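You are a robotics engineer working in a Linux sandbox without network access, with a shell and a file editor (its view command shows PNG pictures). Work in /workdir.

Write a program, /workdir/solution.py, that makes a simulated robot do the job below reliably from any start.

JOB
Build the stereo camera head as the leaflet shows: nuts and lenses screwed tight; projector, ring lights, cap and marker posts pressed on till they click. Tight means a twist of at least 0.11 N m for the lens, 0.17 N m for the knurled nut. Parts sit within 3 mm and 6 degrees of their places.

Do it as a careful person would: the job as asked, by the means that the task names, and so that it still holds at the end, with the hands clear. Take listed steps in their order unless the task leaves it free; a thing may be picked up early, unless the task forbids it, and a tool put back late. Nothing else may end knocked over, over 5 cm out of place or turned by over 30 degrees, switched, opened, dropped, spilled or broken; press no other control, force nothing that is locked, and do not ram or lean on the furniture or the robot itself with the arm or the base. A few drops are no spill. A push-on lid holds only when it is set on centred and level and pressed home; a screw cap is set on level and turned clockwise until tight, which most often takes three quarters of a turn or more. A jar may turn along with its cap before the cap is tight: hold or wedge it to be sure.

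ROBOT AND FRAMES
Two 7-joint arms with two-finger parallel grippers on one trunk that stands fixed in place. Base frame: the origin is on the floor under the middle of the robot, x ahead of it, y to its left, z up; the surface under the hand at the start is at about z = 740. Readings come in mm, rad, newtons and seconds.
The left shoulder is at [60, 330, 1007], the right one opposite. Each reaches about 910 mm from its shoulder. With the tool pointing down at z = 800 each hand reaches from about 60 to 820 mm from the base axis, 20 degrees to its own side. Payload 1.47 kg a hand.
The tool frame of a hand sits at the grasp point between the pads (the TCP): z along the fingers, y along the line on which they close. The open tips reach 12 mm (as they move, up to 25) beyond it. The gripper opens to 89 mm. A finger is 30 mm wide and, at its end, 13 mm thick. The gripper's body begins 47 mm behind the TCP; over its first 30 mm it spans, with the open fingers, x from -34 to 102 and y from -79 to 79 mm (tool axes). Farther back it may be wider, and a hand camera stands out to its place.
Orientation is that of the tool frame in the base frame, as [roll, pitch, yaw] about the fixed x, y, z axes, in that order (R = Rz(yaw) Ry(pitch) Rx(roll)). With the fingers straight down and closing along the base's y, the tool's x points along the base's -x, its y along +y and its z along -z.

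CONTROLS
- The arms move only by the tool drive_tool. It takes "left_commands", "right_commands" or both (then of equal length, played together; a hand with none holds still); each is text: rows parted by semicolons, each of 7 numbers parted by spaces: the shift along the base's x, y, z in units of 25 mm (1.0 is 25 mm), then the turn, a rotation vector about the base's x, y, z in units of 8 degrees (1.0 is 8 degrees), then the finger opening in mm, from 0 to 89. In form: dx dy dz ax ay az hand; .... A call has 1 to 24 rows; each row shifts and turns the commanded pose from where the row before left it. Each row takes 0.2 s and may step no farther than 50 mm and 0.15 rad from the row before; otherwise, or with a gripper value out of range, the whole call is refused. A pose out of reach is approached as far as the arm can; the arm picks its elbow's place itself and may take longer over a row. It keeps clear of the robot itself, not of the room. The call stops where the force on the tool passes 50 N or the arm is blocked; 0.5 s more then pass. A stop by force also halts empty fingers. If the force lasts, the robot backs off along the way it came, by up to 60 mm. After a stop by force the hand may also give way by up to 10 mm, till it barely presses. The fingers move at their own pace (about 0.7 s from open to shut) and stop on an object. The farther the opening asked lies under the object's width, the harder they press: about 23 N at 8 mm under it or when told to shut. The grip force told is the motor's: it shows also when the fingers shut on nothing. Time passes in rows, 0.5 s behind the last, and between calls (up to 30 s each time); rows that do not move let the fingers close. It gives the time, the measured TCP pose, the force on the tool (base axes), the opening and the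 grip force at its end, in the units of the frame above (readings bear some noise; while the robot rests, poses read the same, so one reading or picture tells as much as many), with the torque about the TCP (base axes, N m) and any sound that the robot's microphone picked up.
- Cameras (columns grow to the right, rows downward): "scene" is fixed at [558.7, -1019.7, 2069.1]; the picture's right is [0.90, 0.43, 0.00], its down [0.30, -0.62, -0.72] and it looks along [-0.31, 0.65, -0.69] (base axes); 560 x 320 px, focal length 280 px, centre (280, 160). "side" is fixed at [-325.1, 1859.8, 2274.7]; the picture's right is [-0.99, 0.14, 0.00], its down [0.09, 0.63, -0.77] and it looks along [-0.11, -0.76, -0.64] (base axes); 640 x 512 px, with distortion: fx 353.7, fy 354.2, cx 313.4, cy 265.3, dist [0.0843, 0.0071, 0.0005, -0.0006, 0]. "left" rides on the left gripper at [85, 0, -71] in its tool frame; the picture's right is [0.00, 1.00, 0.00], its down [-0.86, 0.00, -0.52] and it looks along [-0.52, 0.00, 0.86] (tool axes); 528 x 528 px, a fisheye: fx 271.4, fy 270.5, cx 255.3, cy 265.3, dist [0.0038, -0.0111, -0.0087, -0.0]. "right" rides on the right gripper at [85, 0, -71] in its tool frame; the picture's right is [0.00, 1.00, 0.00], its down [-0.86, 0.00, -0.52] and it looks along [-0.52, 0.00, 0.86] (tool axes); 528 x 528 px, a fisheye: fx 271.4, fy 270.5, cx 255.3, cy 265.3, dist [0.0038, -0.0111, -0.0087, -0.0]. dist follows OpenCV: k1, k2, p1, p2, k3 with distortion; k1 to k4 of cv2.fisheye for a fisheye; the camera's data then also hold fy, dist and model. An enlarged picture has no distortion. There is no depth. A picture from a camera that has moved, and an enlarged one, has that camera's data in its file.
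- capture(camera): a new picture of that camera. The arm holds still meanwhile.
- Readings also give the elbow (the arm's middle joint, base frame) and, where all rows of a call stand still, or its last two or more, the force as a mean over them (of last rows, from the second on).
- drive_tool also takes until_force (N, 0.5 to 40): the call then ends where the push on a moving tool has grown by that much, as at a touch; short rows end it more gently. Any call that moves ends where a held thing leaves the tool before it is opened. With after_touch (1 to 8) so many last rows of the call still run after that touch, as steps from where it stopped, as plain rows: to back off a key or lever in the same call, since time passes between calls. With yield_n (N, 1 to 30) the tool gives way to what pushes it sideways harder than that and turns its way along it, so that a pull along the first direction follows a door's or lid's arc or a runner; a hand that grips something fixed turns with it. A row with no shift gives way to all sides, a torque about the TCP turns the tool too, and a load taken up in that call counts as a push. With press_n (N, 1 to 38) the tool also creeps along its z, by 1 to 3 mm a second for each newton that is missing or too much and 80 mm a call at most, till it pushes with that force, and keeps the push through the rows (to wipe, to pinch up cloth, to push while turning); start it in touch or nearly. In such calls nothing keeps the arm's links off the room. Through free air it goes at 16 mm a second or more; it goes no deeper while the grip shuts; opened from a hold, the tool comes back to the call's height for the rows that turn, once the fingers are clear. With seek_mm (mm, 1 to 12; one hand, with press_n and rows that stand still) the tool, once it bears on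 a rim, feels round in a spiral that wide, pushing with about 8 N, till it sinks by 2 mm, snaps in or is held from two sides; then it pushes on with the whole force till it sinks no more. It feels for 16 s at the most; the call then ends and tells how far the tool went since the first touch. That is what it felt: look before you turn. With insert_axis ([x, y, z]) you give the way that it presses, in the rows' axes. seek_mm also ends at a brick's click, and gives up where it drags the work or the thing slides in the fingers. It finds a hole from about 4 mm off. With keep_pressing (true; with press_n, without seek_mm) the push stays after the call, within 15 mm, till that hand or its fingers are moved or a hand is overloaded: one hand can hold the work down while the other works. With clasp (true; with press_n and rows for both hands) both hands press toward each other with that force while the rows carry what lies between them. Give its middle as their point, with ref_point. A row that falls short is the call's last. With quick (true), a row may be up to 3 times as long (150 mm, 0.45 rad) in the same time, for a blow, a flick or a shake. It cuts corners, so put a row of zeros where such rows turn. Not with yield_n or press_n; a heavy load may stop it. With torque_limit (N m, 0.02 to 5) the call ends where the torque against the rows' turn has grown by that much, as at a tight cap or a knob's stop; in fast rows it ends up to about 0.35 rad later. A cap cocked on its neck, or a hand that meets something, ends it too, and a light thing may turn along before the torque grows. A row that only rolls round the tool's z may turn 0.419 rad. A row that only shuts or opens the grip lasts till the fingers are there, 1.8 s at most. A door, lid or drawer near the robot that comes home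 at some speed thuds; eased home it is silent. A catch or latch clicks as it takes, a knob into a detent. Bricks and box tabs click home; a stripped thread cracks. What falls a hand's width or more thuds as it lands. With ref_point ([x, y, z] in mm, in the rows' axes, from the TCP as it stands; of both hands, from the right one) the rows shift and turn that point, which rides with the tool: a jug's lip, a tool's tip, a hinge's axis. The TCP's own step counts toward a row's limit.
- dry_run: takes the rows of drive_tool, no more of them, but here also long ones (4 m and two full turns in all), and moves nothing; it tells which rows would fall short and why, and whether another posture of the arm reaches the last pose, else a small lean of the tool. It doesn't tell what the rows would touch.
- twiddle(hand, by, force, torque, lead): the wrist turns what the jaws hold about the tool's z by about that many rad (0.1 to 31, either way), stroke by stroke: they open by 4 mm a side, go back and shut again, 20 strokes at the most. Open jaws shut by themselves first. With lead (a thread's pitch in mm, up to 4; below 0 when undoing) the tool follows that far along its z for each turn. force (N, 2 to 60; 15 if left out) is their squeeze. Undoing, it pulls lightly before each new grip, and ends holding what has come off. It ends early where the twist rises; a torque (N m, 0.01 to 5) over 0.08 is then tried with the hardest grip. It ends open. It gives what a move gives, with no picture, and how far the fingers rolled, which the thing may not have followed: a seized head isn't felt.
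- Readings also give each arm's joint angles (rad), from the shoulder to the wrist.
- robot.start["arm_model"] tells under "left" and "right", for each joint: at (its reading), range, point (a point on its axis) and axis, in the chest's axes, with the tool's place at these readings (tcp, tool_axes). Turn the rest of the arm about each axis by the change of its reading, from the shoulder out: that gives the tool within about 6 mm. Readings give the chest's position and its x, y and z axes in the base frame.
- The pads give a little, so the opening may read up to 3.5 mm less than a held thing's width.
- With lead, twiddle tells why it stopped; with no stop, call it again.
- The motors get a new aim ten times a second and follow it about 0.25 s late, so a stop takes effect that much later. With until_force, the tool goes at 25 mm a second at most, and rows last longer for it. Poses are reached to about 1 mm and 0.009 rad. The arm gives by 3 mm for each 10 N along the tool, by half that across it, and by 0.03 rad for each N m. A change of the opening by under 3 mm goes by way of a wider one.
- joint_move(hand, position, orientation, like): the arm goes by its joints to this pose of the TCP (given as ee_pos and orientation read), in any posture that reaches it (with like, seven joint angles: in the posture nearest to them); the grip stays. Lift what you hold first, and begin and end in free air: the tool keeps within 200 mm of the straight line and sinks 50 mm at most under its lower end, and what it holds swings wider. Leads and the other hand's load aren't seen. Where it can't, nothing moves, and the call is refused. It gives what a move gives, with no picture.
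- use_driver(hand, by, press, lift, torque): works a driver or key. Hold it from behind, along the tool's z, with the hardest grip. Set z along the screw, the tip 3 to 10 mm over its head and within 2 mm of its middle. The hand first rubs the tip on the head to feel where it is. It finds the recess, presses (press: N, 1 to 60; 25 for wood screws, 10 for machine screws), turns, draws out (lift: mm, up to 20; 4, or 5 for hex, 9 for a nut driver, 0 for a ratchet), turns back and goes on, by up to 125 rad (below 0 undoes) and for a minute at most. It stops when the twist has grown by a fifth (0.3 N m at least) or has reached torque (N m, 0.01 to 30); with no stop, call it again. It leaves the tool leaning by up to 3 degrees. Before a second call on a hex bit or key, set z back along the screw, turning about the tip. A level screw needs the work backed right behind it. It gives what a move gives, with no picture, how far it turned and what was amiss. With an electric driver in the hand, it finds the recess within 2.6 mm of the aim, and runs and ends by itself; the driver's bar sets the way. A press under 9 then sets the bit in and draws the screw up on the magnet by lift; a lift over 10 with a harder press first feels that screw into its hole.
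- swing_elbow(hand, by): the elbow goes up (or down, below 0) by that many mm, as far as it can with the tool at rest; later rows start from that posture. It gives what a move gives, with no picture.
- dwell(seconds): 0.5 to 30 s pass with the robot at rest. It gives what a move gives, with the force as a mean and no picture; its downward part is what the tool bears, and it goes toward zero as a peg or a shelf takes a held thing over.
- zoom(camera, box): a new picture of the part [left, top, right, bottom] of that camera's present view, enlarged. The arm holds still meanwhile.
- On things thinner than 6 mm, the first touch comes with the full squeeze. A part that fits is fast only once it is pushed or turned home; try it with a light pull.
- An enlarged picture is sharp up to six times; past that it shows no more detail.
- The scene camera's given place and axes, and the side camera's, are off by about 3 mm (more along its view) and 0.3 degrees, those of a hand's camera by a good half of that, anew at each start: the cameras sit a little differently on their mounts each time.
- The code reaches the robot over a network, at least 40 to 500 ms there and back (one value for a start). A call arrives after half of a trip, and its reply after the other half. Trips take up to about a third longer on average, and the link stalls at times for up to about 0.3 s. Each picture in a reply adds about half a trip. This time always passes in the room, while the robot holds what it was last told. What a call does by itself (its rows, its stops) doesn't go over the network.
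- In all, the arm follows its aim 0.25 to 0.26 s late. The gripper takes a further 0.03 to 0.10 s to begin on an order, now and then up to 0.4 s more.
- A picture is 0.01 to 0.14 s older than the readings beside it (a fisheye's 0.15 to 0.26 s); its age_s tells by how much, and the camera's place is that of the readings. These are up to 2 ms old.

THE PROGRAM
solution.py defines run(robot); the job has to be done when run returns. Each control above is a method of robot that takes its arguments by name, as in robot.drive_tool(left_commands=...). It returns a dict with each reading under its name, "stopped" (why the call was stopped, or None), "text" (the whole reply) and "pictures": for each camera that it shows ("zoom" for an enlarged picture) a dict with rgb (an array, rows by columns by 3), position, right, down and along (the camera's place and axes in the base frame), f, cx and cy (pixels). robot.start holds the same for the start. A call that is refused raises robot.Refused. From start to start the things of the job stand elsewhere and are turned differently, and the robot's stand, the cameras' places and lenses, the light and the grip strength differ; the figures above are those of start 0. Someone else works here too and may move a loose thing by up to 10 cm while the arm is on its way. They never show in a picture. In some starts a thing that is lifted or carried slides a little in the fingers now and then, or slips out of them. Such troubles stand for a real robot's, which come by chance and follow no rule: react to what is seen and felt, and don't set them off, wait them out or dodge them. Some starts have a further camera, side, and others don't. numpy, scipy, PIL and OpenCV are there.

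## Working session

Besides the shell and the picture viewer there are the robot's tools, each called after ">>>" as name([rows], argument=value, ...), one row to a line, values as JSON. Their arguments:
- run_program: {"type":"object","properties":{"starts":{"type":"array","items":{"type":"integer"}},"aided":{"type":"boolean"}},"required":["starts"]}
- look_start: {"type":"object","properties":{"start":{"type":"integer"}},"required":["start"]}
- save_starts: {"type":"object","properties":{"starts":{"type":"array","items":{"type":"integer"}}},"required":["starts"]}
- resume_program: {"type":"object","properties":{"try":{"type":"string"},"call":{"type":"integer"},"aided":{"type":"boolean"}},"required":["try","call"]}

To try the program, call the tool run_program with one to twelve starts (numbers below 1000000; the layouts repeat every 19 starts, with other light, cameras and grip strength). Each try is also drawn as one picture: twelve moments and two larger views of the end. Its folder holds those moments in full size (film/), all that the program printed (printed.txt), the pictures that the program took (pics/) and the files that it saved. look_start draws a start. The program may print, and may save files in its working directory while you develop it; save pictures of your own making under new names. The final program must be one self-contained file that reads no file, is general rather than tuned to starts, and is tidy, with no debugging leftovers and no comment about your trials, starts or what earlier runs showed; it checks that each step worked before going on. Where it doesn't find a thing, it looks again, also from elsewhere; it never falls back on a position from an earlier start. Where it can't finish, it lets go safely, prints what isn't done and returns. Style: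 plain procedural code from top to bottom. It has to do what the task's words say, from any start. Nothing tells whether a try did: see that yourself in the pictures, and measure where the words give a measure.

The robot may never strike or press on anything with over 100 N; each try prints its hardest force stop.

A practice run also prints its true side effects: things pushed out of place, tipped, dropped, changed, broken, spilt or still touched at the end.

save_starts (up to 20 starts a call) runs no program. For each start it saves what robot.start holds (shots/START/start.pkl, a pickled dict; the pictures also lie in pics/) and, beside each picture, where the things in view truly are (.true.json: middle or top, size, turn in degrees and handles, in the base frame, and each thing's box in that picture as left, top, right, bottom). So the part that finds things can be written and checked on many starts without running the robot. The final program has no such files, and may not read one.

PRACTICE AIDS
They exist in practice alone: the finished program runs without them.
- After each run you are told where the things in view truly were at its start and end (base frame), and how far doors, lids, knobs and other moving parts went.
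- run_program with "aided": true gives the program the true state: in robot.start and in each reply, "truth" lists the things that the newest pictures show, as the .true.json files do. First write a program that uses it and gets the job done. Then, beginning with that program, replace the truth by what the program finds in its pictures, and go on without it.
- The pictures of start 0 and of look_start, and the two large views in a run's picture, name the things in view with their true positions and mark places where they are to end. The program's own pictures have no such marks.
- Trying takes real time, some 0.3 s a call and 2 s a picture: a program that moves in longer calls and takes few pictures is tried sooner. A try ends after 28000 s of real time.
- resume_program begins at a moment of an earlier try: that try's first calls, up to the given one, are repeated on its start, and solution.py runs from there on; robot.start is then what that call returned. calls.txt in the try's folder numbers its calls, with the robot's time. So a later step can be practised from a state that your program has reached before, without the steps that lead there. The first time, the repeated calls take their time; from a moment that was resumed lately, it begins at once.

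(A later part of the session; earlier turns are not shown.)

```bash
cd /workdir && ls && ls dev src runs | head -120 && cat src/a_head.py
```

```text
__pycache__
dev
pics
runs
shots
solution.py
src
start0
v
dev:
an1.py
base.py
collect.py
fit_body.py
fit_parts.py
geo.py
last.py
mfit.py
off.py
sh.py
t1.py
tile.py

runs:
002_start1
003_start0
004_start0
005_start0
006_start0
007_start0
008_start0
009_start0
010_start0
011_start0
012_start0
013_start0
014_start0
015_start0
016_start0
017_start0
018_start1
018_start2
018_start3
019_start10
019_start11
019_start12
019_start13
019_start14
019_start15
019_start4
019_start5
019_start6
019_start7
019_start8
019_start9
020_start0

src:
a_head.py
"""Builds the stereo camera head with a two-armed robot.

The hand cameras find the parts by matching edge models of them. Every part is then
looked at closely, gripped, measured in the fingers, set on its place by touch, and
checked. Lengths are in mm, forces in N, angles in degrees unless said otherwise.
"""
from types import SimpleNamespace as Record

import cv2
import numpy as np
from scipy.spatial.transform import Rotation

SIDE = {"left": 1, "right": -1}
UP = np.array([0.0, 0.0, 1.0])
WORK_AREA = (210, 860, -560, 560)
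TONES = ("white", "dark", "red", "teal", "light")

# What is known of the robot and of the table.
state = Record(robot=None, reading={}, table=740.0, hands={}, things=[], body=None, built=[])


class Trouble(Exception):
    """A step did not work out."""


# ------------------------------------------------------------------ poses

def turn(axis, degrees):
    return Rotation.from_euler(axis, degrees, degrees=True).as_matrix()


def pose(position, rotation=np.eye(3)):
    matrix = np.eye(4)
    matrix[:3, :3], matrix[:3, 3] = rotation, position
    return matrix


def apply(matrix, points):
    return np.asarray(points, float) @ matrix[:3, :3].T + matrix[:3, 3]


def shifted(matrix, shift):
    return pose(matrix[:3, 3] + shift, matrix[:3, :3])


def heading(matrix):
    return np.degrees(np.arctan2(matrix[1, 0], matrix[0, 0]))


def tilt(matrix):
    return np.degrees(np.arccos(np.clip(matrix[2, 2], -1, 1)))


def turn_between(first, second):
    """The rotation vector, in rad, that leads from one pose's attitude to the other's."""
    return Rotation.from_matrix(second[:3, :3] @ first[:3, :3].T).as_rotvec()


def apart(first, second):
    """The distance between two poses, seen from above."""
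    return np.linalg.norm(first[:2, 3] - second[:2, 3])


def fingers_down(yaw, lean=0.0):
    """A tool attitude. At yaw 0 the camera is on the robot's side; a positive lean raises it."""
    return turn("z", yaw) @ turn("y", lean) @ np.diag([-1.0, 1.0, -1.0])


# ------------------------------------------------------------------ shapes
# A shape holds edges (point, direction), solids that hide what is behind them
# (boxes, upright rods, balls), and spots of known colour.

SHAPE_COLUMNS = {"edges": 6, "boxes": 6, "rods": 5, "balls": 4, "spots": 4}


def shape(*pieces, **rows):
    return {key: np.vstack([np.reshape(piece.get(key, []), (-1, width)) for piece in (*pieces, rows)])
            for key, width in SHAPE_COLUMNS.items()}


def moved(piece, x, y, z):
    shift = {"edges": [x, y, z, 0, 0, 0], "boxes": [x, y, z] * 2, "rods": [x, y, 0, z, z],
             "balls": [x, y, z, 0], "spots": [x, y, z, 0]}
    return {key: piece[key] + shift[key] for key in SHAPE_COLUMNS}


def line(start, end):
    start, span = np.array(start, float), np.subtract(end, start)
    length = np.linalg.norm(span)
    count = int(np.sqrt(length) * 1.6) + 1
    steps = (np.arange(count)[:, None] + 0.75) / (count + 0.5)
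    return shape(edges=np.c_[start + steps * span, np.tile(span / length, (count, 1))])


def frame(x0, x1, y0, y1, z):
    corners = [(x0, y0, z), (x1, y0, z), (x1, y1, z), (x0, y1, z)]
    return shape(*(line(corners[i - 1], corners[i]) for i in range(4)))


def round_trip(count):
    angles = (np.arange(count) + 0.5) * 2 * np.pi / count
    return np.cos(angles), np.sin(angles)


def circle(radius, z):
    cos, sin = round_trip(int(np.sqrt(radius) * 9))
    return shape(edges=np.c_[radius * cos, radius * sin, z + 0 * cos, -sin, cos, 0 * cos])


def block(x0, x1, y0, y1, z0, z1):
    return shape(frame(x0, x1, y0, y1, z1), boxes=[x0, y0, z0, x1, y1, z1])


def cube(half_x, half_y, height):
    """A block with all its edges, which are slightly rounded."""
    x, y = half_x - 0.25, half_y - 0.25
    uprights = [line((i * x, j * y, 0), (i * x, j * y, height)) for i in (-1, 1) for j in (-1, 1)]
    return shape(block(-x, x, -y, y, 0.25, height - 0.25), frame(-x, x, -y, y, 0.25), *uprights)


def rod(radius, z0, z1, bevel=0.0):
    return shape(circle(radius - bevel, z0 + bevel), circle(radius - bevel, z1 - bevel),
                 rods=[0, 0, radius, z0, z1])


def paint(tone, radius, z, count=8):
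    cos, sin = round_trip(count)
    return shape(spots=np.c_[radius * cos, radius * sin, z + 0 * cos, TONES.index(tone) + 0 * cos])


def dabs(tone, *points):
    return shape(spots=[(*point, TONES.index(tone)) for point in points])


EYES = [(0, -64), (0, 64)]
STUDS = [(8, -120.3), (8, 120.3)]
PEGS = [(50, -30), (-50, -110), (-50, 100)]

STUD = rod(3, 0, 16, 0.3)
PEG = shape(circle(2.2, 10.5), frame(-11, 11, -10.5, 10.5, 0), rods=[0, 0, 3, 0, 9])
BODY = shape(
    block(-29, 29, -106, 106, 0, 22), block(-29, 29, -135, -106, 0, 38), block(-29, 29, 106, 135, 0, 38),
    frame(-18.8, 18.8, -13.8, 13.8, 22),
    *(frame(-18.8, 18.8, y - 18.8, y + 18.8, 22) for _, y in EYES),
    *(moved(STUD, x, y, 38) for x, y in STUDS),
    *(block(*sorted((np.sign(x) * 29, np.sign(x) * 61)), y - 10.5, y + 10.5, 0, 8) for x, y in PEGS),
    *(moved(shape(circle(2.2, 10.5), rods=[0, 0, 3, 0, 9]), x, y, 8) for x, y in PEGS),
    dabs("light", *((x, y, 38) for x in (-20, 20) for y in (-120, 120))))
PLATE = shape(
    block(-29, 29, -135, 135, 0, 8), circle(11.9, 8),
    *(moved(shape(circle(15.3, 8), circle(22.9, 8), circle(26.6, 8), paint("teal", 19, 8, 4),
                  paint("light", 24.8, 8, 4)), x, y, 0) for x, y in EYES),
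    *(moved(circle(3.65, 8), x, y, 0) for x, y in STUDS),
    dabs("teal", *((x, y, 8) for x in (-20, 20) for y in (-120, -25, 25, 120))),
    dabs("teal", *((-x, y, 8) for x, y in STUDS)))
MODULE = shape(cube(18, 18, 30), rod(14.5, 30, 42), circle(11.4, 42), paint("light", 13, 42, 4),
               paint("teal", 21, 30, 4), paint("dark", 4, 42, 4))
PROJECTOR = shape(cube(18, 13, 30), rod(11, 30, 50, 0.4), circle(7, 50), paint("dark", 6, 50, 4),
                  dabs("red", *((x, y, 30) for x in (-15, 15) for y in (-9, 0, 9))))
NUT = shape(rod(12.2, 4, 17, 0.2), circle(3.4, 17), rod(7.5, 0, 4), paint("light", 8, 17))
LENS = shape(rod(16, 20.5, 39, 0.3), rod(15.3, 6, 19), circle(11.8, 39), rod(11, 0, 6),
             paint("dark", 13.5, 39), paint("dark", 6, 39, 4))
RING = shape(rod(27, 0, 14, 0.1), circle(17, 14), paint("white", 18.7, 14, 7), paint("white", 25.5, 14))
CAP = shape(rod(14.5, 0, 12.5, 0.3), paint("white", 11, 12.5), paint("white", 1.5, 12.5, 4))
POST = shape(rod(7, 0, 57, 0.3), paint("light", 4, 80.2, 4), balls=[0, 0, 71.5, 9.5])


def kind(form, size, height, symmetry, grip_at=0.0, **more):
    """size: half widths along x and y; symmetry: the turn after which it looks the same;
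    grip_at: how far above its foot the fingertips end."""
    return Record(shape=form, size=size, height=height, symmetry=symmetry, grip_at=grip_at, **more)


KINDS = {
    "body": kind(BODY, (29, 135), 54, 360),
    "plate": kind(PLATE, (29, 135), 8, 360, 1),
    "ring light": kind(RING, (27, 27), 14, 0, 2.5),
    "camera module": kind(MODULE, (18, 18), 42, 90, 16),
    "projector": kind(PROJECTOR, (18, 13), 50, 180, 16),
    "lens": kind(LENS, (16, 16), 39, 0, 14),
    "marker post": kind(POST, (9.5, 9.5), 81, 0, 58),
    "cap": kind(CAP, (14.5, 14.5), 12.5, 0, 2),
    "nut": kind(NUT, (12.3, 12.3), 17, 0, 4.5),
}


def tip_reach(gap):
    """How far the fingertips stand beyond the TCP at this opening."""
    return np.sqrt(56.3 ** 2 - ((gap - 17) / 2) ** 2) - 31.1


def hand_boxes(gap):
    """The fingers, their links, the housing, its side levers, its plug and the camera."""
    inner, tip = gap / 2, tip_reach(gap)
    return np.array([[-15, inner, tip - 44, 15, inner + 13, tip], [-15, -inner - 13, tip - 44, 15, -inner, tip],
                     [-16, inner, -50, 16, inner + 33, tip - 42], [-16, -inner - 33, -50, 16, -inner, tip - 42],
                     [-31, -52, -180, 31, 52, -46], [-11, -87, -95, 11, 87, -46],
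                     [-58, -20, -135, -30, 20, -84], [35, -22, -135, 111, 22, -65]])


def outline(form, eye):
    """A shape's edges together with the rims of its rods and balls as seen from the eye."""
    parts = [form["edges"]]
    for x, y, radius, z0, z1 in form["rods"]:
        away = eye[:2] - (x, y)
        spread = np.arccos(min(radius / (np.linalg.norm(away) + 1e-9), 1))
        for angle in np.arctan2(away[1], away[0]) + np.array([-spread, spread]):
            at = (x + radius * np.cos(angle), y + radius * np.sin(angle))
            parts.append(line((*at, z0), (*at, z1))["edges"])
    for *centre, radius in form["balls"]:
        view = eye - centre
        distance = np.linalg.norm(view)
        axes = np.linalg.svd(view[None])[2][[1, 2, 0]]
        rim = circle(radius * np.sqrt(1 - (radius / distance) ** 2), 0)["edges"]
        parts.append(np.c_[rim[:, :3] @ axes + centre + view * (radius / distance) ** 2, rim[:, 3:] @ axes])
    return np.vstack(parts)


def hidden(form, points, eye, margin):
    """Which points the shape's solids, grown by the margin, hide from the eye."""
    ray = eye - points
    ray[np.abs(ray) < 1e-6] = 1e-6
    result = np.zeros(len(points), bool)
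    for box in form["boxes"]:
        low, high = (box[:3] - margin - points) / ray, (box[3:] + margin - points) / ray
        enter, leave = np.minimum(low, high).max(1), np.maximum(low, high).min(1)
        result |= (enter < leave) & (leave > 0) & (enter < 1)
    for x, y, radius, z0, z1 in form["rods"]:
        offset = points[:, :2] - (x, y)
        a, b = (ray[:, :2] ** 2).sum(1), (offset * ray[:, :2]).sum(1)
        root = np.sqrt(np.maximum(b * b - a * ((offset ** 2).sum(1) - (radius + margin) ** 2), 0))
        low, high = (z0 - margin - points[:, 2]) / ray[:, 2], (z1 + margin - points[:, 2]) / ray[:, 2]
        enter = np.maximum((-b - root) / a, np.minimum(low, high))
        leave = np.minimum((-b + root) / a, np.maximum(low, high))
        result |= (enter < leave) & (leave > 0) & (enter < 1)
    for *centre, radius in form["balls"]:
        along = np.clip(((centre - points) * ray).sum(1) / (ray ** 2).sum(1), 0, 1)
        result |= np.linalg.norm(points + along[:, None] * ray - centre, axis=1) < radius + margin
    return result


# ------------------------------------------------------------------ reading pictures

def make_view(hand, picture, blockers):
    """A pinhole picture with its camera; blockers are (shape, pose) pairs that stand in the way."""
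    image = cv2.GaussianBlur(picture["rgb"].astype(np.float32), (0, 0), 0.8)
    pixels = image[::6, ::6].reshape(-1, 3) + 1
    level = pixels.mean(1)
    usual = np.percentile(level, 65)
    plain = (np.ptp(pixels, axis=1) < 0.16 * level) & (level > 0.6 * usual) & (level < 1.4 * usual)
    left, _, right = np.linalg.svd(np.array([picture["right"], picture["down"], picture["along"]], float).T)
    return Record(hand=hand, image=image, blockers=blockers, mount=pose(picture["position"], left @ right),
                  grey=np.median(pixels[plain] if plain.sum() > 100 else pixels, axis=0),
                  focal=picture["f"], centre=np.array([picture["cx"], picture["cy"]]))


def camera_of(view):
    return view.mount @ state.hands[view.hand].camera_error


def project(view, points):
    local = apply(np.linalg.inv(camera_of(view)), points)
    return local[..., :2] / np.maximum(local[..., 2:], 1.0) * view.focal + view.centre


def in_picture(view, pixels):
    return ((pixels > 3) & (pixels < np.array(view.image.shape[1::-1]) - 4)).all(-1)


def sample(image, pixels):
    return cv2.remap(image, pixels.astype(np.float32), None, cv2.INTER_LINEAR, borderMode=cv2.BORDER_REPLICATE)


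def tones(view, colours):
    """How well colours fit each of TONES, from 0 to 1, judged against the table's grey."""
    red, green, blue = np.moveaxis(colours / view.grey + 0.02, -1, 0)
    level = (red + green + blue) / 3
    warm, cool = (red - green) / (red + green), (blue - red) / (blue + red)
    neutral = (0.14 - np.abs(cool)) / 0.06
    return np.clip([np.minimum((level - 1.0) / 0.2, neutral), (0.8 - level) / 0.2, (warm - 0.1) / 0.15,
                    np.minimum((cool - 0.04) / 0.06, (1.1 - level) / 0.2),
                    np.minimum((level - 0.6) / 0.2, neutral)], 0, 1)


def in_sight(view, form, place, points):
    """Which points, given in the frame of the shape at this place, the picture shows."""
    eye, world = camera_of(view)[:3, 3], apply(place, points)
    seen = in_picture(view, project(view, world)) & ~hidden(form, points, apply(np.linalg.inv(place), eye), -0.45)
    for blocker, blocker_place in view.blockers:
        back = np.linalg.inv(blocker_place)
        seen &= ~hidden(blocker, apply(back, world), apply(back, eye), 1.0)
    return seen


def edge_misfits(view, form, place, reach):
    """Looks for the shape's edges up to reach mm from where they should be. Gives the edge
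    points, the direction in which each is measured, its misfit in mm and its clarity."""
    eye = camera_of(view)[:3, 3]
    edges = outline(form, apply(np.linalg.inv(place), eye))
    edges = edges[in_sight(view, form, place, edges[:, :3])]
    points, along = apply(place, edges[:, :3]), edges[:, 3:] @ place[:3, :3].T
    if len(points) < 6:
        return np.zeros((0, 3)), np.zeros((0, 3)), np.zeros(0), np.zeros(0)
    across = np.cross(along, points - eye)
    across /= np.linalg.norm(across, axis=1, keepdims=True) + 1e-9
    pixels = project(view, points)
    tangent = project(view, points + 0.01 * along) - pixels
    tangent /= np.linalg.norm(tangent, axis=1, keepdims=True) + 1e-12
    normal = tangent[:, ::-1] * (1, -1)
    scale = ((project(view, points + 0.01 * across) - pixels) * normal).sum(1) / 0.01
    span = np.maximum(reach * np.abs(scale), 1.5)[:, None]
    steps = np.arange(-span.max() - 1.5, span.max() + 1.5, 0.5)
    track = pixels[:, None] + steps[:, None] * normal[:, None]
    profile = np.mean([sample(view.image, track + k * tangent[:, None]) for k in (-2, -1, 0, 1, 2)], axis=0)
    slope = np.sqrt(((profile[:, 2:] - profile[:, :-2]) ** 2).mean(2)) * 130 / view.grey.mean()
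    before, peak, after, steps = slope[:, :-2], slope[:, 1:-1], slope[:, 2:], steps[2:-2]
    merit = np.sqrt(np.minimum(peak, 25)) * np.exp(-(steps / span) ** 2)
    merit *= (peak >= before) & (peak > after) & (np.abs(steps) <= span)
    best = np.arange(len(points)), merit.argmax(1)
    bend = np.minimum(before[best] - 2 * peak[best] + after[best], -1e-6)
    offset = steps[best[1]] + 0.25 * np.clip((before[best] - after[best]) / bend, -2, 2)
    clarity = np.clip((peak[best] - 1.5) / 4, 0, 1) * (merit[best] > 0)
    return points, across, offset / scale, clarity


def twist_rows(points, across, place):
    """How a small shift (mm) and turn (rad) of a frame, in its own axes, moves edges across."""
    return np.c_[across @ place[:3, :3], np.cross(points - place[:3, 3], across) @ place[:3, :3]]


def twisted(place, twist):
    return place @ pose(twist[:3], Rotation.from_rotvec(twist[3:]).as_matrix())


def twist_to(place, other):
    step = np.linalg.inv(place) @ other
    return np.r_[step[:3, 3], Rotation.from_matrix(step[:3, :3]).as_rotvec()]


def solve_robustly(rows, misfits, clarity, reach, drift, leeway):
    """The step that best removes the misfits while the total drift stays within its leeway."""
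    step, stiffness = np.zeros(len(drift)), (0.5 / leeway) ** 2
    for _ in range(8):
        weights = clarity / (1 + ((misfits - rows @ step) / (0.25 * reach + 0.05)) ** 2)
        step = np.linalg.solve(rows.T @ (rows * weights[:, None]) + np.diag(stiffness),
                               rows.T @ (weights * misfits) - stiffness * drift)
    return step


def leeway_of(x, y, z, roll, pitch, yaw):
    return np.maximum(np.r_[x, y, z, np.radians([roll, pitch, yaw])], 1e-5)


def fit(form, start, views, leeway, reach=4.0, axes=None):
    """Moves the shape till its edges lie on those in the pictures. The leeway tells how freely
    it may shift and turn, along its own axes or along those given."""
    handle = first = start if axes is None else pose(start[:3, 3], axes)
    to_shape = np.linalg.inv(handle) @ start
    for width in [reach * 0.62 ** k for k in range(12) if reach * 0.62 ** k > 0.7] + [0.7]:
        found = [edge_misfits(view, form, handle @ to_shape, width) for view in views]
        points, across, misfits, clarity = (np.concatenate(column) for column in zip(*found))
        rows = twist_rows(points, across, handle)
        handle = twisted(handle, solve_robustly(rows, misfits, clarity, width, twist_to(first, handle), leeway))
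    return handle @ to_shape


def likeness(form, place, view):
    """How well a picture bears out the shape at this place: the share of its edges that is
    found, the share of its colours that is right, and the number of edge points in sight."""
    points, _, misfits, clarity = edge_misfits(view, form, place, 0.7)
    spots = form["spots"][in_sight(view, form, place, form["spots"][:, :3])]
    colour = 1.0
    if len(spots):
        fits = tones(view, sample(view.image, project(view, apply(place, spots[:, :3]))[None])[0])
        wanted = spots[:, 3].astype(int)
        colour = np.min([fits[tone, wanted == tone].mean() for tone in set(wanted)])
    return (clarity.mean() if len(points) else 0.0), colour, len(points)


def plan_maps(views, area, cell, z):
    """Edge directions and tones on a level plane, averaged over the pictures that show it."""
    x, y = np.meshgrid(np.arange(area[0], area[1], cell), np.arange(area[2], area[3], cell), indexing="ij")
    grid = np.dstack([x, y, z + 0 * x])
    total, count = np.zeros((2 + len(TONES), *x.shape), np.float32), np.zeros(x.shape, np.float32)
    for view in views:
        pixels = project(view, grid)
        inside = in_picture(view, pixels)
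        if not inside.any():
            continue
        blur = 0.4 * cell * view.focal / (camera_of(view)[2, 3] - z)
        top = sample(cv2.GaussianBlur(view.image, (0, 0), blur), pixels)
        gx, gy = (cv2.Sobel(top / view.grey, cv2.CV_32F, j, i, scale=1 / 8) for i, j in ((1, 0), (0, 1)))
        strength = (gx * gx + gy * gy).mean(2) + 0.025 ** 2
        total[0] += inside * (gx * gx - gy * gy).mean(2) / strength
        total[1] += inside * (2 * gx * gy).mean(2) / strength
        total[2:] += inside * tones(view, top)
        count += inside
    return total / np.maximum(count, 1)


def marks_from_above(form, place):
    """The level edges and the spots of a shape that show from all round above it."""
    back = np.linalg.inv(place)
    edges = outline(form, apply(back, (0.1, 0.1, 400)))
    edges = edges[np.abs(edges[:, 3:] @ place[2, :3]) < 0.5]
    eyes = apply(back, [(150 * cos, 150 * sin, 400) for cos, sin in zip(*round_trip(5))])
    edges, spots = (rows[np.mean([hidden(form, rows[:, :3], eye, -0.45) for eye in eyes], axis=0) < limit]
                    for rows, limit in ((edges, 0.3), (form["spots"], 0.5)))
    return edges[::len(edges) // 120 + 1], spots


def candidates(name, views, area, rest, count):
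    """The likeliest poses of a thing in an area; rest is its pose at the origin on its support."""
    spec = KINDS[name]
    cell = 2.5 if spec.size[1] > 100 else 1.25
    edges, spots = marks_from_above(spec.shape, rest)
    border = int(np.linalg.norm(apply(rest, edges[:, :3])[:, :2], axis=1).max() / cell) + 3
    wide = np.add(area, np.array([-1, 1, -1, 1]) * border * cell)
    full_turn = spec.symmetry if tilt(rest) < 1 else 360
    maps, best, best_yaw = {}, None, None

    def shifted_map(point):
        level = 2 * round(point[2] / 2)
        if level not in maps:
            maps[level] = plan_maps(views, wide, cell, state.table + level)
        i, j = np.rint(point[:2] / cell).astype(int) + border
        return maps[level][:, i:i - 2 * border, j:j - 2 * border]

    for yaw in np.arange(0, max(full_turn, 1), min(10, 130 / border)):
        place = pose((0, 0, 0), turn("z", yaw)) @ rest
        score = 0
        for point, along in zip(apply(place, edges[:, :3]), edges[:, 3:] @ place[:3, :3].T):
            layers, (u, v) = shifted_map(point), along[:2].astype(np.float32)
            score = score + (v * v - u * u) * layers[0] - 2 * u * v * layers[1]
        score = np.maximum(score / len(edges), 0)
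        for tone in set(spots[:, 3].astype(int)):
            chosen = apply(place, spots[spots[:, 3] == tone, :3])
            score *= 0.15 + 0.85 * sum(shifted_map(point)[2 + tone] for point in chosen) / len(chosen)
        if best is None:
            best, best_yaw = score, np.zeros(score.shape)
        best_yaw[score > best] = yaw
        best = np.maximum(best, score)
    result, near = [], int(spec.size[0] / cell)
    for _ in range(count):
        i, j = np.unravel_index(best.argmax(), best.shape)
        if best[i, j] < 0.06:
            break
        result.append(pose((area[0] + i * cell, area[2] + j * cell, state.table), turn("z", best_yaw[i, j])) @ rest)
        result[-1] = (result[-1], best[i, j])
        best[max(i - near, 0):i + near, max(j - near, 0):j + near] = 0
    return result
```

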